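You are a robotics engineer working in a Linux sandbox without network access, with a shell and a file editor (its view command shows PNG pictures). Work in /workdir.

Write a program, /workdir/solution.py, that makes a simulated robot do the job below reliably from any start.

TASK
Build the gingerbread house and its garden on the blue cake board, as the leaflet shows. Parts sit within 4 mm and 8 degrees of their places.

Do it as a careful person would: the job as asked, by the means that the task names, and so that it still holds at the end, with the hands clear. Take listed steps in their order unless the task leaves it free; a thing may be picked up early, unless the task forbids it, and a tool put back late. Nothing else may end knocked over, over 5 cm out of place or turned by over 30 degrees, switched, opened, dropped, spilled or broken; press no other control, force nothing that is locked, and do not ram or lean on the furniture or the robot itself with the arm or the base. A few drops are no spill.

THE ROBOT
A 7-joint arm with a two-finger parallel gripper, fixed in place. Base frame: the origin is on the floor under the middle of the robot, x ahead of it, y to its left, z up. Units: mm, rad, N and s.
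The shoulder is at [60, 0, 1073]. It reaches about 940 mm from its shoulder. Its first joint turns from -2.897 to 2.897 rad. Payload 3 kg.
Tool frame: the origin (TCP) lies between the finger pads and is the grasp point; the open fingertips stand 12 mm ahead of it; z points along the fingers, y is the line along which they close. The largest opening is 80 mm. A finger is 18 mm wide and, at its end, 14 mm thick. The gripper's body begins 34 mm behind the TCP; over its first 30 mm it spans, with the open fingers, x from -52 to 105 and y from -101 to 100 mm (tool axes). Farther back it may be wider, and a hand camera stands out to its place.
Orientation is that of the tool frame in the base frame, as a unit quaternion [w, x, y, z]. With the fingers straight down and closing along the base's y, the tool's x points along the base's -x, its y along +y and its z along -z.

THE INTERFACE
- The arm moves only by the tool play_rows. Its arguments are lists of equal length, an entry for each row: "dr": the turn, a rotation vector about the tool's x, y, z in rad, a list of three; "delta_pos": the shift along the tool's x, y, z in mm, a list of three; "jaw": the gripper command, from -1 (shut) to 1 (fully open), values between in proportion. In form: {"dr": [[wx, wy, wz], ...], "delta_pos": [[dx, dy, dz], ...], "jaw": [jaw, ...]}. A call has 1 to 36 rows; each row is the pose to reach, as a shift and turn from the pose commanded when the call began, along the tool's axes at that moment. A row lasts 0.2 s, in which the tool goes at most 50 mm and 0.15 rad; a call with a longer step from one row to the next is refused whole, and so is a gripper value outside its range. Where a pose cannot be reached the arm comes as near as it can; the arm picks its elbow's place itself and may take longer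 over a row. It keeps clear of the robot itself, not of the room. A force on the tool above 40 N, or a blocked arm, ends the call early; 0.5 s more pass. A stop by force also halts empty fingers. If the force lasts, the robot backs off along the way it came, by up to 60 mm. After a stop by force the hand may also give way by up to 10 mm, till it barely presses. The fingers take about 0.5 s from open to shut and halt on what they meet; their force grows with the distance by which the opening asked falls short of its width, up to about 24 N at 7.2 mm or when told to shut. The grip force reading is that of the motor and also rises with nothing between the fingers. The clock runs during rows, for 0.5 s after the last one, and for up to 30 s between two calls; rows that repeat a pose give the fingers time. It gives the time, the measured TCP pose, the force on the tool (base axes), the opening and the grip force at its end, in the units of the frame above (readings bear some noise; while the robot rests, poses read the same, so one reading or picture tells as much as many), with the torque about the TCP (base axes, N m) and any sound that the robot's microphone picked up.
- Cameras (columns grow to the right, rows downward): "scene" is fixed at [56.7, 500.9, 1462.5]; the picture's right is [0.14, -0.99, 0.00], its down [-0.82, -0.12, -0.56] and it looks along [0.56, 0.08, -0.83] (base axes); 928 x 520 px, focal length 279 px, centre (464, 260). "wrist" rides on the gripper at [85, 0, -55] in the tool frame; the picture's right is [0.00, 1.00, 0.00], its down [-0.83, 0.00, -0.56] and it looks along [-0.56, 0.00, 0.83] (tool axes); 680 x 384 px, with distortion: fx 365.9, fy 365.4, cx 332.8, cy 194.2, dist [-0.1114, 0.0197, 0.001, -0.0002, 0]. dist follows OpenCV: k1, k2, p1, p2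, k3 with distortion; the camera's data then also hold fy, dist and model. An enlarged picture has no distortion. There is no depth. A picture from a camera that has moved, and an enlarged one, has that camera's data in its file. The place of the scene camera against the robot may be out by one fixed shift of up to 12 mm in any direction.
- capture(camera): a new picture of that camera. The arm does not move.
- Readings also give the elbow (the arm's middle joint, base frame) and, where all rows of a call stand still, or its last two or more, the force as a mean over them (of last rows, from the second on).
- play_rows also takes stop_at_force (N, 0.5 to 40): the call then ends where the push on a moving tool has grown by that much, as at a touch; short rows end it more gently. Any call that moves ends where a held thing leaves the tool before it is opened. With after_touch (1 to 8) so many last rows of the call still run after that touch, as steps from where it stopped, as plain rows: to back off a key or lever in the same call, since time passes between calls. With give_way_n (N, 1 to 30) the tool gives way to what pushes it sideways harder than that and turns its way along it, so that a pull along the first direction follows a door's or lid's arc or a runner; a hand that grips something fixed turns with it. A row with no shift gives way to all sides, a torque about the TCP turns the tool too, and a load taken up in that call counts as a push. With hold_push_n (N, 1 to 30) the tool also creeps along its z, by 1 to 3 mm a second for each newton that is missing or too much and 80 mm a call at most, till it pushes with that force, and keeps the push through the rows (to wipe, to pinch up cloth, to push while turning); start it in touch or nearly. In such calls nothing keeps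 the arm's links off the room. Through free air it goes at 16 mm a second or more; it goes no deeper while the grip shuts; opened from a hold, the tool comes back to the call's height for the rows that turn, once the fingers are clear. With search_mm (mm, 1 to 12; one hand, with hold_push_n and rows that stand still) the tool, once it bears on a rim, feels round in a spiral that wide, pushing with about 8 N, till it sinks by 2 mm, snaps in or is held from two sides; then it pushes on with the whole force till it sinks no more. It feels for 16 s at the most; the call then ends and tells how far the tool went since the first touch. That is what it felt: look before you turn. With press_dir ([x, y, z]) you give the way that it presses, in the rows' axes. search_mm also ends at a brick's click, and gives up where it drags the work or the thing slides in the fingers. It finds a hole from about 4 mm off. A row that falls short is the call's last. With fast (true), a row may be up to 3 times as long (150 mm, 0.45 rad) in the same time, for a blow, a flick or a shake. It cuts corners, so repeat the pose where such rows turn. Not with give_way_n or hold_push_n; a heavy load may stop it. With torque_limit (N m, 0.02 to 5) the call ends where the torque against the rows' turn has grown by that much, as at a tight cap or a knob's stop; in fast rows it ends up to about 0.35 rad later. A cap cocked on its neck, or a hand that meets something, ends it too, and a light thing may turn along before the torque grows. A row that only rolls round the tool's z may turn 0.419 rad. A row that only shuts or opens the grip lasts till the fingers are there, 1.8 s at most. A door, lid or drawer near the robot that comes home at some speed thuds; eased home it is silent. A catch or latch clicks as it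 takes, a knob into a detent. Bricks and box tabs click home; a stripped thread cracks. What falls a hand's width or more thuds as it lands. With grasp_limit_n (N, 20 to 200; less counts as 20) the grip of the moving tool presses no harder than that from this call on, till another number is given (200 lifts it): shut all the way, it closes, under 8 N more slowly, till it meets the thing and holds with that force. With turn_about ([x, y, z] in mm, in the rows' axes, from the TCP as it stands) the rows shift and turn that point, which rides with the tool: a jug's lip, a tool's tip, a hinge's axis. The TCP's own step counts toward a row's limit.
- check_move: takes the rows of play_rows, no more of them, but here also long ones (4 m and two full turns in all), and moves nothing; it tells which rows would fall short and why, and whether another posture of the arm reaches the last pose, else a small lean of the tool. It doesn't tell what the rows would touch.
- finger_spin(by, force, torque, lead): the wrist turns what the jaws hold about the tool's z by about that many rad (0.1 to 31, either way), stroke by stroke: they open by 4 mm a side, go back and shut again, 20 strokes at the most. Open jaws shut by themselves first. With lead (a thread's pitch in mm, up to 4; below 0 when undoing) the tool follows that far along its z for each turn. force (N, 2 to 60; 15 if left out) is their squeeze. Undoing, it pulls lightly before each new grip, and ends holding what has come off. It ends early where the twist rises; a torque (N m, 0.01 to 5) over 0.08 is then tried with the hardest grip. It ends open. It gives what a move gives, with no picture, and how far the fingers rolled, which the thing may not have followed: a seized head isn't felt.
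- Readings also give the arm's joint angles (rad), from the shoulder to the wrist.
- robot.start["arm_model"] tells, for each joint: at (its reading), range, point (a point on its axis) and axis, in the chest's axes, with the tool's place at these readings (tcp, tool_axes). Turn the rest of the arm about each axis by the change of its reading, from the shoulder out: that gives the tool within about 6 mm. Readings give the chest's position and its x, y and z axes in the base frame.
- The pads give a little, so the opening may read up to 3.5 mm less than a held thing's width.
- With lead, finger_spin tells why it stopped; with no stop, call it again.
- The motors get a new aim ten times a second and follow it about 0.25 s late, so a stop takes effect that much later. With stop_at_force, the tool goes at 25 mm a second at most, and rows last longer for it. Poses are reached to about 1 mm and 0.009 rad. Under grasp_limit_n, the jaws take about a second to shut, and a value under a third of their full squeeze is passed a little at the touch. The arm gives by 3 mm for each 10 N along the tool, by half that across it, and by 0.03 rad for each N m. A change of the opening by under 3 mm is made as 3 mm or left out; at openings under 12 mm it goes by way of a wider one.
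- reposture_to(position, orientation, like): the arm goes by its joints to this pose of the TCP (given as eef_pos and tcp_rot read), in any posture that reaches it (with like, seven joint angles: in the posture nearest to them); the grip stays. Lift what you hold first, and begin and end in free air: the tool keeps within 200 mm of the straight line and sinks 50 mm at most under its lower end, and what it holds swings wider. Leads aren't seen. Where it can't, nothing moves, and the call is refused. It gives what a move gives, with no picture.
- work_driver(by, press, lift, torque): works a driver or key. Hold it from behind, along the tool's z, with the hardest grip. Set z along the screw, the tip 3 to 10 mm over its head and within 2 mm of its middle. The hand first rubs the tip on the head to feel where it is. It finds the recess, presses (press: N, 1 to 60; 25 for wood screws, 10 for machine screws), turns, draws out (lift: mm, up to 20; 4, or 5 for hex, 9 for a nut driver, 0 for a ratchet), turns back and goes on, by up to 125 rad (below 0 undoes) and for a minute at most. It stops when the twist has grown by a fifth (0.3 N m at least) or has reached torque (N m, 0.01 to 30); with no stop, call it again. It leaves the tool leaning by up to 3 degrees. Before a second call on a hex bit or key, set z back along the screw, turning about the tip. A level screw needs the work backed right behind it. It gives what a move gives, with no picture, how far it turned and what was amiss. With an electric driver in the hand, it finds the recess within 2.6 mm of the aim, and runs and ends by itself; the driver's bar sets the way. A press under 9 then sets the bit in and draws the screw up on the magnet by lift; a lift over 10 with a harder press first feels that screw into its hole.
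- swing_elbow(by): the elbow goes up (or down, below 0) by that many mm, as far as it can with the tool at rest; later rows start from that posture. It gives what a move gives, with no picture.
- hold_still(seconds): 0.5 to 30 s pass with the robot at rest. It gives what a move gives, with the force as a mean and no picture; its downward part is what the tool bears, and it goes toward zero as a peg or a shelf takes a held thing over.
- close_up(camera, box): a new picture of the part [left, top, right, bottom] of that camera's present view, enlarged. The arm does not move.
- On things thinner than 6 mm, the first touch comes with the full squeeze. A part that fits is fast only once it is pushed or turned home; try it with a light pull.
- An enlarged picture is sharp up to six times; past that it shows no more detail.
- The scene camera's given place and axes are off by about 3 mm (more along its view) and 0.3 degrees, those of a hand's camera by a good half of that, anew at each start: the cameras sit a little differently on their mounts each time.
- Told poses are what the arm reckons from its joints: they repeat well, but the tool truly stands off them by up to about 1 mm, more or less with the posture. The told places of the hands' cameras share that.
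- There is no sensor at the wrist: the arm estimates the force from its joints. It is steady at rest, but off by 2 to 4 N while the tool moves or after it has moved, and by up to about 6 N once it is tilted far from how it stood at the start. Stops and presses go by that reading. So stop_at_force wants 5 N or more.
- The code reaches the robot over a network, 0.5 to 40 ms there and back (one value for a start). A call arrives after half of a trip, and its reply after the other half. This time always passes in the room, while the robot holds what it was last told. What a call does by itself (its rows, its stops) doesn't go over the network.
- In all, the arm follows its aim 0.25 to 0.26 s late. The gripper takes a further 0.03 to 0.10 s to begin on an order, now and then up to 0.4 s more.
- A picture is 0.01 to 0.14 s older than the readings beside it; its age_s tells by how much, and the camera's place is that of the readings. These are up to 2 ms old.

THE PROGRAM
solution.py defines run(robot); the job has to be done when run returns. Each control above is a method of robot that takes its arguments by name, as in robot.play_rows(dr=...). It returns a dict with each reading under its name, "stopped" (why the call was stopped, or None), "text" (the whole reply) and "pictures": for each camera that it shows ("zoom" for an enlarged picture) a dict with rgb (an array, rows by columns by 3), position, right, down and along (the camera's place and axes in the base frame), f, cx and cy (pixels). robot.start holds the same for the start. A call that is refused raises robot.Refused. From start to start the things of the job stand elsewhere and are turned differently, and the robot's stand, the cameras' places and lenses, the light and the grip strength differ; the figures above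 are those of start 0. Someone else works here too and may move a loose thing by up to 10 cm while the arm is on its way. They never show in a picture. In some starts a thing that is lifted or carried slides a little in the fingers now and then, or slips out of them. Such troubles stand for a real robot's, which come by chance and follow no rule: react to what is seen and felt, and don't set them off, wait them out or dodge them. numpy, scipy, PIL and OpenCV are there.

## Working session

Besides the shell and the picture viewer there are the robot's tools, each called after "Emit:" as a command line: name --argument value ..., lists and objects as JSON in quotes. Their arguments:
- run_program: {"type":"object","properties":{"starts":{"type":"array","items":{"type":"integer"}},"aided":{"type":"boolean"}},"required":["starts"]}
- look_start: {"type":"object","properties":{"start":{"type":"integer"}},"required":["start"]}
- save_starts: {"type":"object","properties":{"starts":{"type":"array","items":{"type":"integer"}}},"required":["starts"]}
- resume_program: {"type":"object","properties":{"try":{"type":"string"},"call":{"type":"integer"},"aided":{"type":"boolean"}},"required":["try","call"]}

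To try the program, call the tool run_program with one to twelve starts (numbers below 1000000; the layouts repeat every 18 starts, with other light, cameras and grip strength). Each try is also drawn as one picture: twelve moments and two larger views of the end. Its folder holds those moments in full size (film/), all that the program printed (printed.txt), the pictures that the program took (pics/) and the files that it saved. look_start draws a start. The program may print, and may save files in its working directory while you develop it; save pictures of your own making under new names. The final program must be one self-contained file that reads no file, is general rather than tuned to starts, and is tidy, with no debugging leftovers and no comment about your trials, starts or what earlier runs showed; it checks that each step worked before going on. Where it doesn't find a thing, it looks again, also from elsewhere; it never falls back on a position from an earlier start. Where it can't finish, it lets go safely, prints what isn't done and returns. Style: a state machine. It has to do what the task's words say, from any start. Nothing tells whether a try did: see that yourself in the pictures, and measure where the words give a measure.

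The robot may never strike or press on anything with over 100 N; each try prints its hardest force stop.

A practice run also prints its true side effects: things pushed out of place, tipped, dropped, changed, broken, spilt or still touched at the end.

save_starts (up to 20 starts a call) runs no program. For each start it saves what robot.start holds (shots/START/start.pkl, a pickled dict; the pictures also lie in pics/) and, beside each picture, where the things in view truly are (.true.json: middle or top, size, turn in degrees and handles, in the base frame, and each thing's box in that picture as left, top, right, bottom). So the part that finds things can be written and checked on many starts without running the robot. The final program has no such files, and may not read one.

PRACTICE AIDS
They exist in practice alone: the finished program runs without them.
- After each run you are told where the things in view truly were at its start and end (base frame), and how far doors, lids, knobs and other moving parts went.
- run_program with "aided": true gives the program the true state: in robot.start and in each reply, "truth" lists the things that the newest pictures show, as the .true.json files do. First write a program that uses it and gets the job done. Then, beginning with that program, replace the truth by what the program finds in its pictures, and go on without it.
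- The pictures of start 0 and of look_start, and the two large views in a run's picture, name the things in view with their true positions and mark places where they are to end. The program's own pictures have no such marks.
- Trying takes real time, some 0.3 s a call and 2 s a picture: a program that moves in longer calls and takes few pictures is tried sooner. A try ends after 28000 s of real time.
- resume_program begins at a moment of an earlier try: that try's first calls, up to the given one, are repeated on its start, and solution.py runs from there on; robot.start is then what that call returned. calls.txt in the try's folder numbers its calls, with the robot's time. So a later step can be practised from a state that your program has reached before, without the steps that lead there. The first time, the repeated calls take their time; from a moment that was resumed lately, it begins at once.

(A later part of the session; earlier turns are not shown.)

View /workdir/runs/031_start40/film.png

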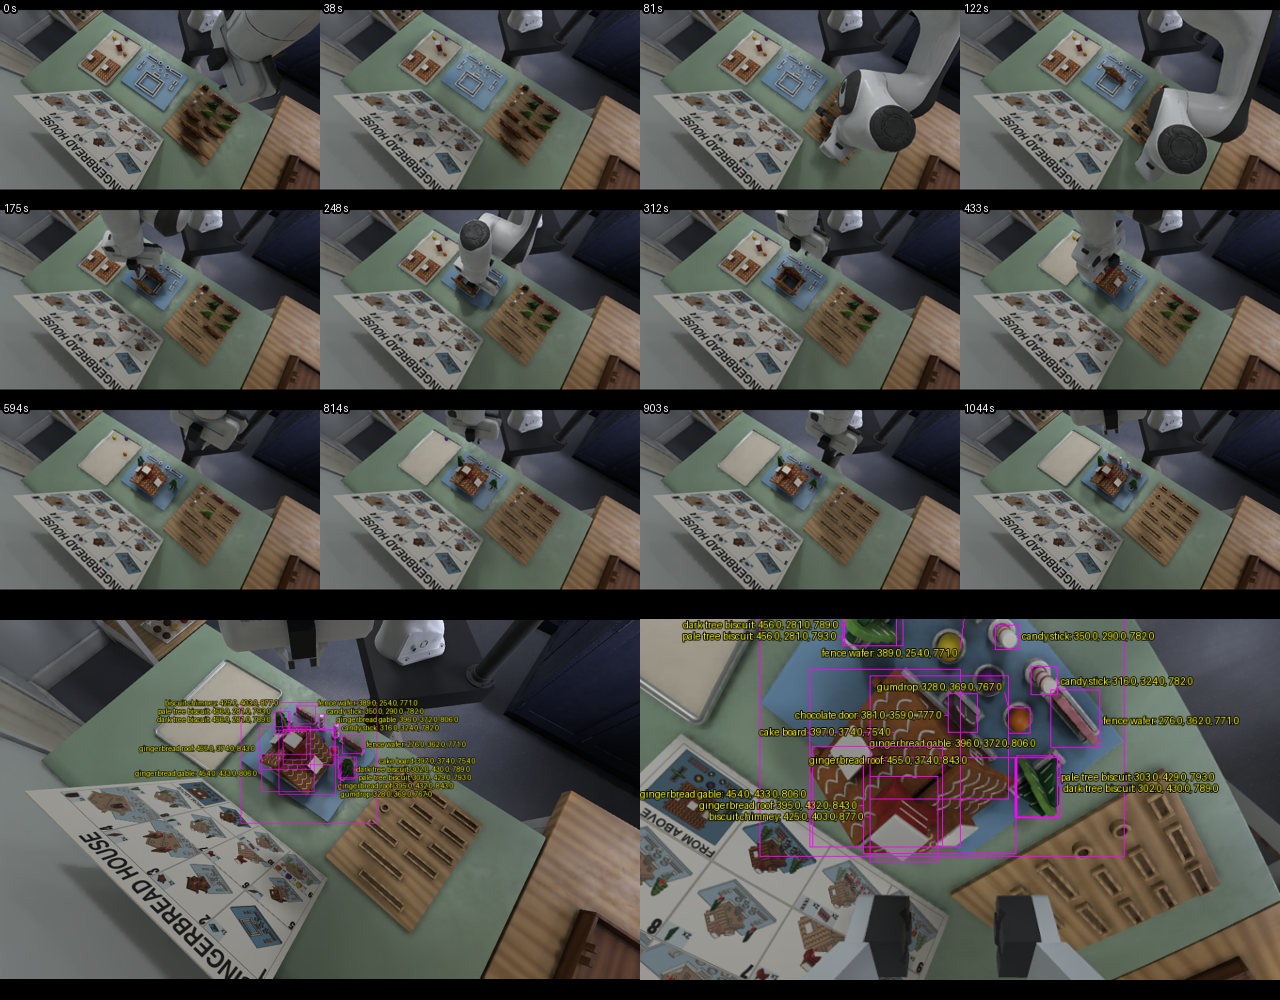

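```bash
cd /workdir; wc -l src/*.py; cat src/a_geometry.py src/b_shapes.py
```

```text
  296 src/a_geometry.py
  169 src/b_shapes.py
  357 src/c_vision.py
  206 src/d_arm.py
  285 src/e_plan.py
  141 src/f_table.py
  400 src/g_job.py
 1854 total
"""Builds the gingerbread house and its garden on the cake board, in the leaflet's order.

Every thing is known by its shape, and found by fitting that shape to the pictures of
the hand's camera. Lengths are in mm and angles in rad; a pose is a 4 x 4 matrix.
"""
import functools
import heapq
import itertools
from dataclasses import dataclass, replace

import cv2
import numpy as np
from scipy.spatial.distance import cdist
from scipy.spatial.transform import Rotation

# ---------------------------------------------------------------------------- geometry

X, Y, Z = np.eye(3)
rad = np.radians


def pose(position=(0, 0, 0), turn=(0, 0, 0)):
    """The pose with this position and this rotation vector or matrix."""
    T = np.eye(4)
    turn = np.asarray(turn, float)
    T[:3, :3] = turn if turn.ndim == 2 else Rotation.from_rotvec(turn).as_matrix()
    T[:3, 3] = position
    return T


def turned(axis, angle):
    return pose(turn=np.multiply(axis, angle))


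def inverse(T):
    return pose(-T[:3, :3].T @ T[:3, 3], T[:3, :3].T)


def apply(T, points):
    return np.asarray(points, float) @ T[:3, :3].T + T[:3, 3]


def shifted(T, shift):
    """The pose T moved along the base's axes."""
    return pose(shift) @ T


def twist(T):
    return np.r_[T[:3, 3], Rotation.from_matrix(T[:3, :3]).as_rotvec()]


def squared(T):
    """The pose T without the rounding errors that its axes have gathered."""
    return pose(*np.split(twist(T), 2))


def gap(A, B):
    """The distance and the angle between two poses."""
    step = twist(inverse(A) @ B)
    return np.linalg.norm(step[:3]), np.linalg.norm(step[3:])


def between(A, B, share):
    step = twist(inverse(A) @ B) * share
    return A @ pose(step[:3], step[3:])


def heading(vector):
    return np.arctan2(vector[1], vector[0])


def wrapped(angle):
    return (angle + np.pi) % (2 * np.pi) - np.pi


def unit(vectors):
    return vectors / np.maximum(np.linalg.norm(vectors, axis=-1, keepdims=True), 1e-9)


class Solid:
    """A convex solid of one material, spanned by two rings with equally many corners."""

    def __init__(self, first, second, material):
        first, second = np.asarray(first, float), np.asarray(second, float)
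        self.material = material
        self.corners = np.vstack([first, second])
        first_next, second_next = np.roll(first, -1, 0), np.roll(second, -1, 0)
        normals = unit(np.vstack([np.cross(second_next - first, second - first_next),
                                  np.cross(first, first_next).sum(0),
                                  np.cross(second, second_next).sum(0)]))
        anchors = np.vstack([first, first[0], second[0]])
        normals *= np.sign(((anchors - self.corners.mean(0)) * normals).sum(1))[:, None]
        self.planes = np.c_[normals, (normals * anchors).sum(1)]
        sides, caps = normals[:-2], np.repeat(normals[-2:, None], len(first), 1)
        # An edge is its two ends and the normals of the two faces that meet in it.
        self.edges = np.vstack([np.stack([first, first_next, sides, caps[0]], 1),
                                np.stack([second, second_next, sides, caps[1]], 1),
                                np.stack([first, second, sides, np.roll(sides, 1, 0)], 1)])


def slab(outline, y0, y1, material):
    """A convex outline in x and z, drawn out along y."""
    return Solid([(x, y0, z) for x, z in outline], [(x, y1, z) for x, z in outline], material)


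def block(x0, x1, y0, y1, z0, z1, material):
    return slab([(x0, z0), (x1, z0), (x1, z1), (x0, z1)], y0, y1, material)


def mirrored(outline):
    return [(-x, z) for x, z in outline]


def symmetric(half):
    """The whole outline of a right half that is given from the bottom up."""
    return list(half) + [(-x, z) for x, z in half[::-1] if x]


def lathed(profile, material, sides=16):
    """A convex body of revolution from its (radius, z) profile."""
    angles = np.arange(sides) * 2 * np.pi / sides
    rings = [np.c_[r * np.cos(angles), r * np.sin(angles), np.full(sides, z)] for r, z in profile]
    return [Solid(a, b, material) for a, b in zip(rings, rings[1:])]


def bead(start, end, height, chamfer):
    """The cross-section of a rail: upright sides under a chamfered top."""
    inset, drop = chamfer
    return [(start, 0), (end, 0), (end, height - drop), (end - inset, height),
            (start + inset, height), (start, height - drop)]


def rail(x0, x1, y0, y1, height, chamfer, material):
    """A straight rail that runs along the longer side of its footprint."""
    if y1 - y0 > x1 - x0:
        return slab(bead(x0, x1, height, chamfer), y0, y1, material)
    section = bead(y0, y1, height, chamfer)
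    return Solid([(x0, y, z) for y, z in section], [(x1, y, z) for y, z in section], material)


def socket(x, y, half_x, half_y, width, height, chamfer, material):
    """Four rails round a rectangular opening."""
    return ([rail(x - half_x, x + half_x, y0, y0 + width, height, chamfer, material)
             for y0 in (y - half_y - width, y + half_y)]
            + [rail(x0, x0 + width, y - half_y - width, y + half_y + width, height, chamfer, material)
               for x0 in (x - half_x - width, x + half_x)])


def collar(x, y, inner, outer, height, chamfer, material, sides=16):
    """A rail bent into a ring."""
    section = bead(inner, outer, height, chamfer)
    cuts = [[(x + r * np.cos(a), y + r * np.sin(a), z) for r, z in section]
            for a in np.linspace(0, 2 * np.pi, sides + 1)]
    return [Solid(a, b, material) for a, b in zip(cuts, cuts[1:])]


def piping(strokes, half_thickness):
    """Icing lines on both faces of a flat part: the ends and the face's normal of each piece."""
    return [[(a[0], side * half_thickness, a[1]), (b[0], side * half_thickness, b[1]), side * Y]
            for side in (-1, 1) for stroke in strokes for a, b in zip(stroke, stroke[1:])]


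def arc(x, z, radius, start, end, pieces):
    return [(x + radius * np.cos(a), z + radius * np.sin(a)) for a in np.linspace(start, end, pieces + 1)]


def window(x, z, half_x, half_z):
    return ([[(x - half_x, z + k * half_z), (x + half_x, z + k * half_z)] for k in (-1, 0, 1)]
            + [[(x + k * half_x, z - half_z), (x + k * half_x, z + half_z)] for k in (-1, 0, 1)])


def along_pieces(pieces, spacing):
    """Points at about equal spacing on straight pieces: the piece and the share of its length."""
    lengths = np.linalg.norm(pieces[:, 1] - pieces[:, 0], axis=1)
    marks = np.arange(spacing / 2, lengths.sum(), spacing)
    ends = np.cumsum(lengths)
    piece = np.searchsorted(ends, marks)
    margin = np.minimum(0.5, 0.8 / lengths[piece])
    return piece, np.clip(1 - (ends[piece] - marks) / lengths[piece], margin, 1 - margin)


class Shape:
    """A union of convex solids, with the icing lines that are drawn on it."""

    def __init__(self, solids, lines=()):
        self.solids = solids
        self.planes = np.tile([0.0, 0.0, 0.0, 1e6], (len(solids), max(len(s.planes) for s in solids), 1))
        for planes, solid in zip(self.planes, solids):
            planes[:len(solid.planes)] = solid.planes
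        self.centres = np.array([(s.corners.min(0) + s.corners.max(0)) / 2 for s in solids])
        self.radii = np.array([np.linalg.norm(s.corners - c, axis=1).max() for s, c in zip(solids, self.centres)])
        self.materials = np.array([s.material for s in solids])
        self.edges = np.vstack([s.edges for s in solids])
        self.lines = np.array(lines, float).reshape(-1, 3, 3)
        self.corners = np.vstack([s.corners for s in solids])
        self.centre, self.half = (self.corners.min(0) + self.corners.max(0)) / 2, np.ptp(self.corners, axis=0) / 2
        self.radius = np.linalg.norm(self.corners - self.centre, axis=1).max()

    def wires(self):
        """Points all along the edges."""
        piece, share = along_pieces(self.edges, 3.0)
        starts, ends = self.edges[piece, 0], self.edges[piece, 1]
        points = np.vstack([self.corners, starts + share[:, None] * (ends - starts)])
        return points[np.unique(np.round(points / 1.5), axis=0, return_index=True)[1]]

    def squashed(self, frame, share):
        """The shape pressed to a share of its width along a frame's y."""
        M = frame @ np.diag([1, share, 1, 1]) @ inverse(frame)
        return Shape([Solid(*np.split(apply(M, s.corners), 2), s.material) for s in self.solids],
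                     [(*apply(M, line[:2]), line[2]) for line in self.lines])

    def distance(self, points, limit):
        """How near the points come to the solids, up to the limit; below 0 is inside."""
        points = points[(np.abs(points - self.centre) < self.half + limit).all(1)]
        if not len(points):
            return limit
        point, solid = np.nonzero(cdist(points, self.centres) < self.radii + limit)
        outside = np.einsum('ijk,ik->ij', self.planes[solid, :, :3], points[point]) - self.planes[solid, :, 3]
        return outside.max(1).min(initial=limit)

    def meet(self, origin, rays):
        """Where unit rays from one origin enter the solids: ray, distance, material, normal."""
        offsets = self.centres - origin
        ray, solid = np.nonzero((offsets ** 2).sum(1) - (rays @ offsets.T) ** 2 < self.radii ** 2)
        room = (self.planes[..., 3] - self.planes[..., :3] @ origin)[solid]
        rate = np.einsum('ijk,ik->ij', self.planes[solid, :, :3], rays[ray]) + 1e-12
        reach = room / rate
        entries = np.where(rate < 0, reach, -np.inf)
        face = entries.argmax(1)
        entry = entries[np.arange(len(face)), face]
        hit = (entry > 0) & (entry < np.where(rate > 0, reach, np.inf).min(1))
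        return ray[hit], entry[hit], self.materials[solid[hit]], self.planes[solid[hit], face[hit], :3]


NOWHERE = pose((0, 0, -5000))


class Body:
    """A shape at a pose. A body that stands on a carrier goes along when that is moved."""

    def __init__(self, shape, T=NOWHERE, carrier=None):
        self.shape = shape
        self.put(T, carrier)

    def put(self, T, carrier):
        self.carrier = carrier
        self.T = T

    @property
    def T(self):
        return self.carrier.T @ self.local if self.carrier else self.local

    @T.setter
    def T(self, T):
        self.local = inverse(self.carrier.T) @ T if self.carrier else T

    @property
    def centre(self):
        return apply(self.T, self.shape.centre)

    @property
    def found(self):
        return bool(self.T[2, 3] > 0)


def clearance(body, others, limit):
    """The narrowest gap between a body and the others, up to the limit."""
    least, centre, back = limit, body.centre, inverse(body.T)
    for other in others:
        if np.linalg.norm(other.centre - centre) < body.shape.radius + other.shape.radius + limit:
            T = back @ other.T
            least = min(least, other.shape.distance(apply(inverse(T), body.shape.corners), limit))
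            if (np.abs(apply(T, other.shape.centre) - body.shape.centre)
                    < body.shape.half + np.abs(T[:3, :3]) @ other.shape.half + limit).all():
                least = min(least, body.shape.distance(apply(T, other.shape.wires), limit))
    return least


def cast(bodies, origin, rays):
    """What each unit ray meets first: distance, index of the body, material and normal."""
    depth, owner = np.full(len(rays), np.inf), np.full(len(rays), -1)
    material, normal = np.full(len(rays), -1), np.zeros((len(rays), 3))
    for index, body in enumerate(bodies):
        offset = body.centre - origin
        near = np.flatnonzero(offset @ offset - (rays @ offset) ** 2 < body.shape.radius ** 2)
        if not len(near):
            continue
        R = body.T[:3, :3]
        ray, entry, stuff, facing = body.shape.meet(apply(inverse(body.T), origin), rays[near] @ R)
        order = np.argsort(-entry)
        order = order[entry[order] < depth[near[ray[order]]]]
        ray = near[ray[order]]
        depth[ray], owner[ray], material[ray], normal[ray] = entry[order], index, stuff[order], facing[order] @ R.T
    return depth, owner, material, normal


# ------------------------------------------------------------------------------ the kit
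# A part's origin is the middle of its foot; x runs along it and y through it.

(WHITE, BLUE, GINGER, WOOD, DARK_GREEN, PALE_GREEN, PINK, CHOCOLATE, RED, YELLOW, PURPLE, ORANGE,
 CLOTH, CREAM, BLACK, STEEL) = range(16)

TABLE_TOP = 740.0
BOARD_TOP = TABLE_TOP + 14
RACK_TOP = TABLE_TOP + 10
TRAY_FLOOR = TABLE_TOP + 4
EAVE, RIDGE = (66.5, 53.1), (0, 105)    # the ends of a gable's slope

# Places on the board; x runs along the house's front and y to its back.
HOUSE_Y, DOOR_Y = 40.5, -21.2
TREES = [(-107.5, -24.9), (107.5, -24.9)]
GUMDROPS = [(-46.2, -52.1), (0, -56.1), (46.2, -52.1)]
FENCES = [(-78.4, -92.25), (78.4, -92.25)]
STICKS = [(-24.1, -92.2), (24.1, -92.2)]


def board_shape():
    chamfer, solids = (2, 2), [block(-145, 145, -115, 115, -14, 0, BLUE)]
    solids += socket(0, HOUSE_Y, 55.6, 45.6, 6, 12.5, chamfer, WHITE)
    solids += socket(0, HOUSE_Y, 41.9, 31.9, 6, 12.5, chamfer, WHITE)
    solids += socket(0, DOOR_Y, 15.8, 4.0, 6, 9.4, chamfer, WHITE)
    for x, y in TREES:
        solids += [rail(x - 9.3, x + 9.3, y0, y0 + 6, 10.5, chamfer, WHITE) for y0 in (y - 32.7, y + 26.7)]
        solids += [rail(x0, x0 + 6, y0, y0 + 21.9, 10.5, chamfer, WHITE)
                   for x0 in (x - 9.35, x + 3.35) for y0 in (y - 26.6, y + 4.7)]
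    for x, y in FENCES:
        solids += socket(x, y, 30.8, 3.85, 6, 9.4, chamfer, WHITE)
    for x, y in STICKS:
        solids += collar(x, y, 6.5, 11.4, 15.3, (1.5, 2), WHITE)
    for x, y in GUMDROPS:
        solids += collar(x, y, 11.1, 14.8, 6.8, (1.25, 1.5), WHITE)
    return Shape(solids)


def gable_shape():
    hook = [(66.7, 43.9), (76.8, 56.5), (71.7, 60), EAVE]
    outlines = [symmetric([(54.75, 0), (54.75, 41)]), symmetric([(54.75, 41), hook[0], EAVE, RIDGE]),
                hook, mirrored(hook)]
    strokes = [[(-52.75, 58.3), (0, 99.85), (52.75, 58.3)], arc(0, 74.8, 9, 0, 2 * np.pi, 12),
               *window(-35, 35.7, 8, 10), *window(35, 35.7, 8, 10)]
    return Shape([slab(outline, -3.5, 3.5, GINGER) for outline in outlines], piping(strokes, 3.85))


def wall_shape():
    return Shape([block(-37, 37, -3.5, 3.5, 0, 58, GINGER)], piping(window(0, 31.5, 13, 10), 3.7))


def door_shape():
    outline = [(-14.7, 0), (14.7, 0)] + arc(0, 32.15, 14.7, 0, np.pi, 8)
    strokes = [arc(0, 31.8, 11.1, 0, np.pi, 6), [(0, 10), (0, 35)]]
    return Shape([slab(outline, -3.5, 3.5, CHOCOLATE)], piping(strokes, 3.5))


def roof_shape():
    """A roof panel, lying flat; its x points to the eave."""
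    solids = [block(-41.35, 41.35, -60, 60, 0, 6.1, GINGER), block(-4.2, 20.8, -13.6, 13.6, 6.1, 24.8, GINGER),
              block(-6.2, 23, -15.15, 15.15, 24.8, 25.9, WHITE)]
    rows = [[(x + 7 * abs(np.sin(np.pi * k / 4)), 4 * k - 56, 6.95) for k in range(29)]
            for x in np.arange(-33.9, 30, 15)]
    return Shape(solids, [(a, b, Z) for row in rows for a, b in zip(row, row[1:])])


def chimney_shape():
    leg = [(0, 15), (20.8, 0), (20.8, 16.3), (13.75, 21.6), (0, 21.6)]
    solids = [slab(outline, -12.8, 12.8, RED)
              for outline in (leg, mirrored(leg), symmetric([(13.75, 21.6), (13.75, 43)]))]
    return Shape(solids + [block(-15, 15, -13.9, 13.9, 43, 45.3, WHITE)],
                 piping([[(-11, z), (11, z)] for z in (27, 34)], 13))


def tree_shape(whole, halves, material):
    """A slotted tree, from the outlines of its whole tiers and of the right halves of its slit ones."""
    outlines = [symmetric(half) for half in whole] + halves + [mirrored(half) for half in halves]
    strokes = [[(side * 7.2, z), (side * x, z - 3)] for side in (-1, 1)
               for x, z in ((22, 16.6), (18, 33.5), (14, 53))]
    return Shape([slab(outline, -3, 3, material) for outline in outlines], piping(strokes, 2.8))


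def dark_tree_shape():
    return tree_shape([[(26, 0), (26, 10.8), (16.75, 28.3)], [(21.7, 28.3), (19, 34.1)]],
                      [[(3.7, 34.1), (19, 34.1), (12, 48.5), (3.7, 48.5)],
                       [(3.7, 48.5), (16.75, 48.5), (9.35, 70), (3.7, 70)]], DARK_GREEN)


def pale_tree_shape():
    return tree_shape([[(18.4, 36), (12, 48.5)], [(16.75, 48.5), (9.35, 70), (2.2, 78)]],
                      [[(3.7, 0), (26, 0), (26, 10.8), (16.75, 28.3), (3.7, 28.3)],
                       [(3.7, 28.3), (21.7, 28.3), (18.4, 36), (3.7, 36)]], PALE_GREEN)


def gumdrop_shape(material):
    return Shape(lathed([(10, 0), (10, 13), (8.3, 17.8), (4.5, 21.1)], material))


def fence_shape():
    half = 29.85 / 4
    pickets = half * np.array([-3, -1, 1, 3])
    solids = [slab([(x - half, 0), (x + half, 0), (x + half, 30.4), (x, 34.8), (x - half, 30.4)], -3.5, 3.5, PINK)
              for x in pickets]
    return Shape(solids, piping([[(-27, 20.5), (27, 20.5)]] + [[(x, 9), (x, 29)] for x in pickets], 4))


def stick_shape():
    return Shape(lathed([(6, 0), (6, 56)], WHITE))


# The rack's slots, from the door's: for each kind of part their half length, half width and places.
RACK_SLOTS = {
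    'gable': (57, 5.1, [(-68, 212), (-108, 265)]),
    'wall': (39.1, 5.1, [(-32, 159), (-144, 159)]),
    'door': (17, 5.1, [(0, 0)]),
    'dark tree': (27.9, 4.7, [(-78, 53), (-168, 53)]),
    'pale tree': (27.9, 4.7, [(-78, 106), (-168, 106)]),
    'fence': (32, 5.1, [(-78, 0), (-168, 0)]),
    'candy stick': (7.1, 7.1, [(0, 53), (0, 106)]),
}


def rack_shape():
    solids = [block(-212.65, 36.55, -24.85, 294.4, -10, 0, WOOD)]
    for half_x, half_y, places in RACK_SLOTS.values():
        for x, y in places:
            solids += (collar(x, y, half_x, 12.1, 12.1, (1.5, 2), WOOD, 12) if half_x == half_y
                       else socket(x, y, half_x, half_y, 5, 10.6, (1.5, 2), WOOD))
    return Shape(solids)


def tray_shape():
    rim = [(0, 0), (2, 0), (8, 9.5), (6.5, 12), (3, 12), (0, 4)]
    mitres = [[(x * (105.5 + out), y * (149.5 + out), z) for out, z in rim]
              for x, y in ((1, 1), (-1, 1), (-1, -1), (1, -1), (1, 1))]
    return Shape([block(-106, 106, -150, 150, 0, 4, CREAM)]
                 + [Solid(a, b, STEEL) for a, b in zip(mitres, mitres[1:])])


def leaflet_shape():
    """The sheet leans back from its foot; the blue plan is printed in its lower right corner."""
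    lean = turned(X, -rad(29))

    def sheet(x0, x1, z0, z1, y, material):
        faces = [apply(lean, [(x0, at, z0), (x1, at, z0), (x1, at, z1), (x0, at, z1)]) for at in (y, 3)]
        return Solid(*faces, material)
    return Shape([sheet(-211, 211, 0, 303, 0, WHITE), sheet(107, 195, 11, 80, -0.1, BLUE)])


@functools.cache
def hand_shape(opening):
    """The gripper with its camera and the wrist, in the tool frame."""
    def ring(half_x, y0, y1, z):
        return [(-half_x, y0, z), (half_x, y0, z), (half_x, y1, z), (-half_x, y1, z)]

    solids = [Solid(ring(19, -101, 101, -34), ring(26, -101, 101, -70), STEEL),
              block(-31, 31, -101, 101, -110, -70, STEEL), block(-52, -28, -26, 26, -82, -46, STEEL),
              block(-46, 46, -88, 46, -152, -100, STEEL), block(-62, 62, -62, 62, -290, -152, STEEL),
              slab([(95, -50), (111, -69), (91, -84), (77, -64)], -13, 13, BLACK),
              slab([(30, -88), (80, -66), (88, -80), (30, -102)], -6, 6, BLACK)]
    for side in (-1, 1):
        y = side * (opening / 2 + np.array([0, 10, 14.5, 6, 15, 26]))
        solids += [Solid(ring(9, y[0], y[1], 12), ring(9, y[0], y[1], -6), BLACK),
                   Solid(ring(9, y[1], y[2], 12), ring(9, y[1], y[2], -6), STEEL),
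                   Solid(ring(9, y[3], y[2], -6), ring(10.5, y[4], y[5], -24), STEEL),
                   Solid(ring(10.5, y[4], y[5], -24), ring(10.5, y[4], y[5], -34), STEEL)]
    return Shape(solids)
```

```bash
cd /workdir; cat src/c_vision.py
```

```text
# ------------------------------------------------------------------------------ vision

# The tone of each material in white light.
TONES = np.float32([
    (4.80, 0.00, 0.00), (4.55, -0.42, -0.04), (4.05, 1.00, -0.02), (4.30, 0.56, -0.06),
    (3.75, -0.06, -0.45), (4.15, 0.37, -0.51), (4.40, 0.39, 0.23), (3.60, 0.48, 0.02),
    (3.85, 1.16, 0.42), (4.40, 1.48, -0.61), (4.25, -0.20, 0.65), (4.30, 1.58, -0.18),
    (4.60, 0.02, -0.14), (4.85, 0.17, -0.03), (3.65, 0.00, 0.00), (4.65, -0.02, 0.00)])
TO_TONES = np.float32([[1 / 3, 1, 0.5], [1 / 3, 0, -1], [1 / 3, -1, 0.5]])
TONE_WEIGHTS = np.float32([
    np.linalg.inv(np.diag([0.55, 0.1, 0.04]) ** 2 + np.outer(hue, hue) * 0.17 ** 2 + np.eye(3) * (hue @ hue) * 0.04 ** 2)
    for hue in TONES * [0, 1, 1]])
TABLE = Body(Shape([block(-600, 1500, -600, 1500, -10, 0, CLOTH)]), pose((0, 0, TABLE_TOP)))
CHANCE = np.random.default_rng(0)


def tones(rgb):
    """Log brightness and two log colour ratios; shade changes only the first."""
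    return np.log(np.asarray(rgb, np.float32) + 6) @ TO_TONES


def likeness(seen, material, slack=1.7):
    """How well tones agree with the colour of a material, from 0 to 1."""
    off = seen - TONES[material]
    return np.exp(-0.5 * ((off[..., None, :] @ TONE_WEIGHTS[material])[..., 0, :] * off).sum(-1) / slack ** 2)


class View:
    """A picture without distortion, the pose of the camera, and the hand as it stood."""

    def __init__(self, picture, hand, correction=np.eye(4), gains=(1, 1, 1)):
        axes = Rotation.from_matrix(np.c_[picture['right'], picture['down'], picture['along']])
        self.told = pose(picture['position'], axes.as_matrix())
        self.hand = hand
        self.focal = picture['f']
        self.middle = np.array([picture['cx'], picture['cy']])
        self.rgb = picture['rgb']
        self.size = np.array(self.rgb.shape[1::-1])
        self.adjust(correction, gains)

    def adjust(self, correction, gains):
        self.T = self.told @ correction
        self.smooth = cv2.GaussianBlur(self.rgb.astype(np.float32), (0, 0), 0.7) * np.float32(gains)

    @property
    def origin(self):
        return self.T[:3, 3]

    def project(self, points):
        """The pixels of points of the base frame, and their depths."""
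        local = (points - self.origin) @ self.T[:3, :3]
        depth = np.maximum(local[..., 2], 1e-3)
        return self.middle + self.focal * local[..., :2] / depth[..., None], depth

    def rays(self, pixels):
        flat = (pixels - self.middle) / self.focal
        return unit(np.c_[flat, np.ones(len(flat))]) @ self.T[:3, :3].T

    def on_level(self, pixels, height):
        """The points at this height that the pixels show."""
        rays = self.rays(pixels)
        return self.origin + rays * ((height - self.origin[2]) / np.minimum(rays[:, 2], -1e-3))[:, None]

    def holds(self, pixels, margin=0):
        return ((pixels > margin) & (pixels < self.size - margin)).all(-1)

    def sample(self, pixels):
        grid = np.float32(pixels - 0.5)
        return cv2.remap(self.smooth, grid[..., 0], grid[..., 1], cv2.INTER_LINEAR, borderMode=cv2.BORDER_REPLICATE)

    def compare(self, bodies, step):
        """A grid of pixels, the tones seen there, and the material and the distance that should be there."""
        grid = np.mgrid[step // 2:self.size[1]:step, step // 2:self.size[0]:step][::-1].transpose(1, 2, 0) + 0.5
        depth, _, material, _ = cast([self.hand, *bodies], self.origin, self.rays(grid.reshape(-1, 2)))
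        without_icing = cv2.erode(self.smooth, np.ones((3, 3)))[step // 2::step, step // 2::step]
        return grid, tones(without_icing), material.reshape(grid.shape[:2]), depth.reshape(grid.shape[:2])


class Marks:
    """The points of a body's edges and icing lines that a view should show, each with the
    places across it at which the picture does show such an edge or line."""

    CHOICES = 5

    def __init__(self, view, body, others, reach, count=700):
        self.view, self.body = view, body
        shape, bodies = body.shape, [body, view.hand] + [other for other in others if other is not body]
        eye = apply(inverse(body.T), view.origin)
        facing = np.einsum('ijk,ik->ij', shape.edges[:, 2:], unit(eye - shape.edges[:, 0]))
        sharp = (shape.edges[:, 2] * shape.edges[:, 3]).sum(1) < 0.6
        grounded = (shape.edges[:, :2, 2] == 0).all(1)
        edges = np.flatnonzero((facing.max(1) > 0) & ((facing.min(1) <= 0) | sharp | grounded))
        lines = np.flatnonzero((shape.lines[:, 2] * unit(eye - shape.lines[:, 0])).sum(1) > 0.3)
        self.source = np.r_[edges, len(shape.edges) + lines]
        pieces = np.vstack([shape.edges[edges, :2], shape.lines[lines, :2]])
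        total = np.linalg.norm(pieces[:, 1] - pieces[:, 0], axis=1).sum()
        piece, share = along_pieces(pieces, max(0.7, total / (2.5 * count)))
        course = pieces[piece, 1] - pieces[piece, 0]
        points = pieces[piece, 0] + share[:, None] * course
        pixels, depth = view.project(apply(body.T, points))
        tangents = view.project(apply(body.T, points + 0.1 * unit(course)))[0] - pixels
        scale = depth / view.focal
        kept = np.flatnonzero(view.holds(pixels, 5) & (np.linalg.norm(tangents, axis=1) * scale > 0.015))
        normals = unit(tangents[kept]) @ np.array([[0, 1], [-1, 0]])
        aside = normals * (0.35 / scale[kept])[:, None]
        spots = np.vstack([pixels[kept], pixels[kept] - aside, pixels[kept] + aside])
        met, owner, material, normal = (a.reshape(3, len(kept), *a.shape[1:])
                                        for a in cast(bodies, view.origin, view.rays(spots)))
        distance = np.linalg.norm(points[kept] - eye, axis=1)
        is_line = piece[kept] >= len(edges)
        differ = material[1] != material[2]
        folded = ((normal[1] * normal[2]).sum(1) < 0.6) | (np.abs(np.minimum(met[1], 1e4) - np.minimum(met[2], 1e4)) > 6)
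        own = (owner[1:] == 0).any(0) & (met[1:].max(0) > distance - 3)
        shown = (met[0] > distance - 0.4) & np.where(is_line, (owner == 0).all(0), own & (differ | folded))
        kept, normals = kept[shown], normals[shown]
        self.source, self.share = self.source[piece[kept]], share[kept]
        self.points, self.pixels, self.normals, self.scale = points[kept], pixels[kept], normals, scale[kept]
        self.is_line, self.sides = is_line[shown], material[1:, shown]
        self.own_side = (owner[1:] == 0)[:, shown]
        self.weights = np.where(self.is_line | differ[shown], 1.0, 0.25)
        # The marks of one edge share its error, so a long edge tells little more than a short one.
        self.shares = 1 / (1 + np.bincount(self.source)[self.source] / 15) if len(kept) else np.zeros(0)
        self.outward = (self.own_side[0] * 1.0 - self.own_side[1]) * ~self.is_line
        self.offsets, self.qualities = self._candidates(reach)

    def __len__(self):
        return len(self.points)

    def _candidates(self, reach):
        """For each point, the best offsets along its normal in mm, and their qualities."""
        if not len(self):
            return np.zeros((2, 0, self.CHOICES))
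        stride = np.maximum(0.8, 0.12 / self.scale)
        half = int(np.clip(reach / np.median(stride * self.scale), 4, 90))
        steps = np.arange(-half - 12, half + 13)
        pixels = self.pixels[:, None] + self.normals[:, None] * (stride[:, None] * steps)[..., None]
        tangents = self.normals[:, None, ::-1] * [1.5, -1.5]
        colours = sum(self.view.sample(pixels + k * tangents) for k in (-1, 0, 1)) / 3
        profile = tones(colours)
        rows, inner = np.arange(len(self))[:, None], np.arange(11, len(steps) - 11)[None]

        def at(shift, values=profile):
            return values[rows, inner + shift]

        before, after = (at(-2) + at(-3) + at(-4)) / 3, (at(2) + at(3) + at(4)) / 3
        weigh = np.float32([0.5, 1, 1])
        step = (after - before) * weigh
        height = np.linalg.norm(step, axis=-1)
        first, second = self.sides[0][:, None], self.sides[1][:, None]
        expected = (TONES[second] - TONES[first]) * weigh
        extent = np.linalg.norm(expected, axis=-1)
        known = (first != second) & (self.sides.min(0) >= 0)[:, None]
        agreement = np.clip((unit(step) * unit(expected)).sum(-1), 0, 1) ** 2
        as_expected = known * agreement * np.clip(height / np.maximum(0.5 * extent, 0.08), 0, 1)
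        inside = np.where(self.own_side[0][:, None], likeness(before, first), 0) \
            + np.where(self.own_side[1][:, None], likeness(after, second), 0)
        inside = np.sqrt(inside / np.maximum(self.own_side.sum(0), 1)[:, None])
        outside = np.where(self.own_side[0][:, None], likeness(after, first), likeness(before, second))
        anyhow = np.where(first == second, np.clip(height / 0.08, 0, 1) * np.sqrt(outside),
                          np.clip(height / 0.25, 0, 1) * (1 - 0.8 * outside) * np.where(known, 0.5, 0.9))
        quality = inside * np.maximum(as_expected, anyhow)
        slope = np.linalg.norm(at(1, colours) + at(2, colours) - at(-1, colours) - at(-2, colours), axis=-1)

        width = np.clip(np.round(1.7 / (stride * self.scale)), 2, 11).astype(int)[:, None]
        core = (at(0) + at(width // 3) + at(-(width // 3)) + at(width // 2) + at(-(width // 2)))[..., 0] / 5
        flanks = at(width), at(-width)
        ridge = core - np.maximum(flanks[0][..., 0], flanks[1][..., 0])
        icing = np.clip(ridge / np.where(first == PINK, 0.08, 0.3), 0, 1) \
            * np.sqrt(np.maximum(likeness(flanks[0], first), likeness(flanks[1], first)))
        quality = np.where(self.is_line[:, None], icing, quality)
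        slope = np.where(self.is_line[:, None], core - (flanks[0] + flanks[1])[..., 0] / 2, slope)

        left, middle, right = slope[:, :-2], slope[:, 1:-1], slope[:, 2:]
        peaks = (middle >= left) & (middle > right) & self.view.holds(pixels[:, 12:-12], 3)
        quality = quality[:, 1:-1] * peaks
        places = steps[12:-12] + np.clip(0.5 * (right - left) / np.maximum(2 * middle - left - right, 1e-6), -1, 1)
        best = np.argsort(-quality, axis=1)[:, :self.CHOICES]
        return places[rows, best] * (stride * self.scale)[:, None], quality[rows, best]

    def rates(self, pivot):
        """How far each point moves across its edge for a small twist of the body about the pivot."""
        points = apply(self.body.T, self.points)
        local = apply(inverse(self.view.T), points)
        across = np.c_[self.normals, -(self.normals * local[:, :2]).sum(1) / local[:, 2]]
        across = across @ self.view.T[:3, :3].T @ pivot[:3, :3]
        return np.c_[across, np.cross(apply(inverse(pivot), points), across)]


class Evidence:
    """The marks of several bodies and views, to be explained by one small change."""

    def __init__(self, marks):
        self.offsets = np.vstack([m.offsets for m in marks])
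        self.weights = np.concatenate([m.weights for m in marks])
        self.qualities = np.vstack([m.qualities for m in marks]) * self.weights[:, None]
        self.shares = np.concatenate([m.shares for m in marks])
        self.blur = 0.6 * np.concatenate([m.scale for m in marks])

    def agreement(self, moves, tolerance):
        """How well each candidate of each mark agrees with these moves of the marks."""
        misses = (self.offsets - moves[..., None]) / np.hypot(tolerance, self.blur)[:, None]
        return self.qualities * np.exp(-0.5 * misses ** 2)

    def explain(self, rates, spread, spent, reach):
        """The change that explains the marks best, given its usual spread and how much of it is spent."""
        change = np.zeros(len(spread))
        if reach > 2.5:
            stride = np.minimum(spread, 0.5 * reach / np.sqrt((rates ** 2).mean(0) + 1e-12))
            tries = CHANCE.normal(size=(500, len(spread))) * stride * np.linspace(0, 1, 500)[:, None] ** 0.3
            gains = [self.agreement(rates @ attempt, reach / 7).max(1).sum() for attempt in tries]
            change = tries[np.argmax(gains - 0.5 * (((tries + spent) / spread) ** 2).sum(1))]
        rows = np.arange(len(rates))
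        for tolerance in np.geomspace(max(reach / 5, 0.5), max(reach / 15, 0.3), 7):
            agreement = self.agreement(rates @ change, tolerance)
            best = agreement.argmax(1)
            weighted = rates.T * agreement[rows, best] * self.shares / (2 * (tolerance ** 2 + self.blur ** 2))
            change = np.linalg.solve(weighted @ rates + np.diag(spread ** -2.0),
                                     weighted @ self.offsets[rows, best] - spent / spread ** 2)
        return change

    def support(self, moves):
        """The share of the marks that the pictures bear out."""
        return np.minimum(self.agreement(moves, 0.6).max(1) / 0.5, self.weights).sum() / (self.weights.sum() + 5)


def fit(body, views, others, spread, reach, riders=(), frame=None):
    """Moves a body to where the views show it and its riders, and tells how well they bear it out.

    spread is the usual error of its pose as a twist in the frame, by default its own;
    reach is how far its edges may be off."""
    # The seventh unknown is how much fatter than its shape the body looks.
    spread = np.r_[np.maximum(spread, 1e-6), 0.3]
    frame = body.T if frame is None else frame
    anchor, spent = inverse(body.T) @ frame, np.zeros(7)
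    while True:
        marks = [Marks(view, shown, [*others, body, *riders], reach, 700 if shown is body else 100)
                 for view in views for shown in (body, *riders)]
        if sum(map(len, marks)) < 8:
            return 0.0
        pivot, evidence = body.T @ anchor, Evidence(marks)
        rates = np.vstack([np.c_[m.rates(pivot), m.outward] for m in marks])
        change = evidence.explain(rates, spread, spent, reach)
        body.T = squared(pivot @ pose(change[:3], change[3:6]) @ inverse(anchor))
        spent[:6] = twist(inverse(frame) @ body.T @ anchor)
        if reach <= 2.5:
            return evidence.support(rates @ change)
        reach = max(reach / 2.5, 2)


def calibrate(board, views, others):
    """Fits the board and the camera's seat on the hand together; returns the camera's correction."""
    spread = np.r_[5, 5, 0.02, [3] * 3, [0.006] * 3, np.tile([0.4] * 3 + [0.001] * 3, len(views))]
    spent = np.zeros(len(spread))
    for reach in (8, 5, 3, 2, 2):
        marks = [Marks(view, board, others, reach, 500) for view in views]
        blocks = []
        for index, m in enumerate(marks):
            own = np.zeros((len(m), len(views), 6))
            own[:, index] = -m.rates(m.view.T)
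            blocks.append(np.c_[m.rates(board.T)[:, [0, 1, 5]], own[:, index], own.reshape(len(m), 6 * len(views))])
        change = Evidence(marks).explain(np.vstack(blocks), spread, spent, reach)
        spent += change
        board.T = board.T @ pose((*change[:2], 0), Z * change[2])
        correction = pose(spent[3:6], spent[6:9])
        for view, wobble in zip(views, spent[9:].reshape(-1, 6)):
            view.T = view.told @ correction @ pose(wobble[:3], wobble[3:])
    return correction


def white_balance(board, views):
    """The gains of red, green and blue that give the board its usual tone."""
    seen = np.vstack([seen[material == BLUE] for _, seen, material, _ in (view.compare([board], 6) for view in views)])
    return np.exp((TONES[BLUE] - np.median(seen, 0)) @ np.linalg.inv(TO_TONES))


def probes(bodies, count=400):
    """Points all over a group of bodies, in the first one's frame, with the way they face and their material."""
    back = inverse(bodies[0].T)
    group = [Body(body.shape, back @ body.T) for body in bodies]
    corners = np.vstack([apply(body.T, body.shape.corners) for body in group])
    found = []
    for way in unit(np.array([way for way in itertools.product((-1, 0, 1), repeat=3) if any(way)], float)):
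        origin = corners.mean(0) + 2000 * way
        rays = unit(CHANCE.uniform(corners.min(0), corners.max(0), (500, 3)) - origin)
        depth, _, material, normal = cast(group, origin, rays)
        hit = material >= 0
        found.append(np.c_[origin + rays[hit] * depth[hit, None], unit(normal[hit] + way), material[hit]])
    found = np.vstack(found)
    materials = found[:, 6].astype(int)
    share = np.bincount(materials)[materials] ** -0.6
    chosen = CHANCE.choice(len(found), count, False, share / share.sum())
    return found[chosen, :3], found[chosen, 3:6], materials[chosen]


def spun(vectors, angles):
    cos, sin = np.cos(angles), np.sin(angles)
    x, y, z = np.moveaxis(vectors, -1, 0)
    return np.stack([cos * x - sin * y, sin * x + cos * y, z], -1)


def search(bodies, rests, views, known, middle, within, turn=np.pi, wanted=4):
    """The poses in which a group of bodies best explains colours that the known bodies do not.

    rests are the poses in which it may stand or lie at the origin. From one of them it is
    turned by up to turn, and shifted to within a distance of the middle."""
    points, ways, materials = probes(bodies)
    kinds, kind = np.unique(materials, return_inverse=True)
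    points = np.array([apply(rest, points) for rest in rests])
    ways = np.array([ways @ rest[:3, :3].T for rest in rests])
    step, seeds, maps, tries = 2, 500, [], []
    for view in views:
        grid, seen, material, depth = view.compare(known, step)
        explained = np.maximum(likeness(seen, material) * (material >= 0), 0.25)
        ground = view.on_level(grid.reshape(-1, 2), RACK_TOP).reshape(seen.shape)
        near = np.linalg.norm((ground - middle)[..., :2], axis=-1) < within
        gains = np.array([np.minimum(likeness(seen, k, 1.3) - explained, near) for k in kinds])
        maps.append((gains, depth))
        # Each first try lays one probe on a pixel of its colour.
        for index in np.flatnonzero((gains > 0.3).any((1, 2)) & ((kinds != WHITE) | (len(kinds) == 1))):
            rest, angles = CHANCE.integers(len(rests), size=seeds), CHANCE.uniform(-turn, turn, seeds)
            offsets = spun(points[rest, CHANCE.choice(np.flatnonzero(kind == index), seeds)], angles)
            spots = view.on_level(CHANCE.choice(grid[gains[index] > 0.3], seeds), offsets[:, 2])
            tries.append(np.c_[(spots - offsets)[:, :2], angles, rest])
    if not tries:
        return []

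    def scores(some):
        rest, angles = some[:, 3].astype(int), some[:, 2:3]
        spots, facing = spun(points[rest], angles) + some[:, None, :3] * [1, 1, 0], spun(ways[rest], angles)
        total = 0
        for view, (gains, depth) in zip(views, maps):
            pixels, distance = view.project(spots)[0], np.linalg.norm(view.origin - spots, axis=-1)
            column, row = np.moveaxis(np.clip(pixels, 0, view.size - 2).astype(int) // step, -1, 0)
            shown = view.holds(pixels, 2) & (distance < depth[row, column] + 8)
            frontal = np.maximum((facing * (view.origin - spots)).sum(-1) / distance, 0) ** 2
            total = total + (shown * frontal * gains[kind, row, column]).mean(1)
        return total

    radius, leaders = bodies[0].shape.radius, []
    score, tries = np.concatenate([scores(some) for some in tries]), np.vstack(tries)
    for index in np.argsort(-score):
        x, y, angle, rest = (tries[leaders] - tries[index]).T
        if ((np.hypot(x, y) > radius / 2) | (np.abs(wrapped(angle)) > 0.6) | (rest != 0)).all():
            leaders.append(index)
        if len(leaders) == 3 * wanted:
            break
    tries = tries[leaders]
    for stride in np.geomspace(0.25, 0.015, 10):
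        steps = CHANCE.normal(size=(len(tries), 24, 4)) * [radius, radius, 1.5, 0] * stride
        steps[:, 0] = 0
        near = tries[:, None] + steps
        score = scores(near.reshape(-1, 4)).reshape(len(tries), -1)
        tries, score = near[np.arange(len(tries)), score.argmax(1)], score.max(1)
    merits = 1 - 0.5 * (score.max() - score) / max(score.max(), 0.02)
    return [(merit, pose((x, y, 0), Z * angle) @ rests[int(rest)])
            for merit, (x, y, angle, rest) in sorted(zip(merits, tries), key=lambda pair: -pair[0])[:wanted]]
```

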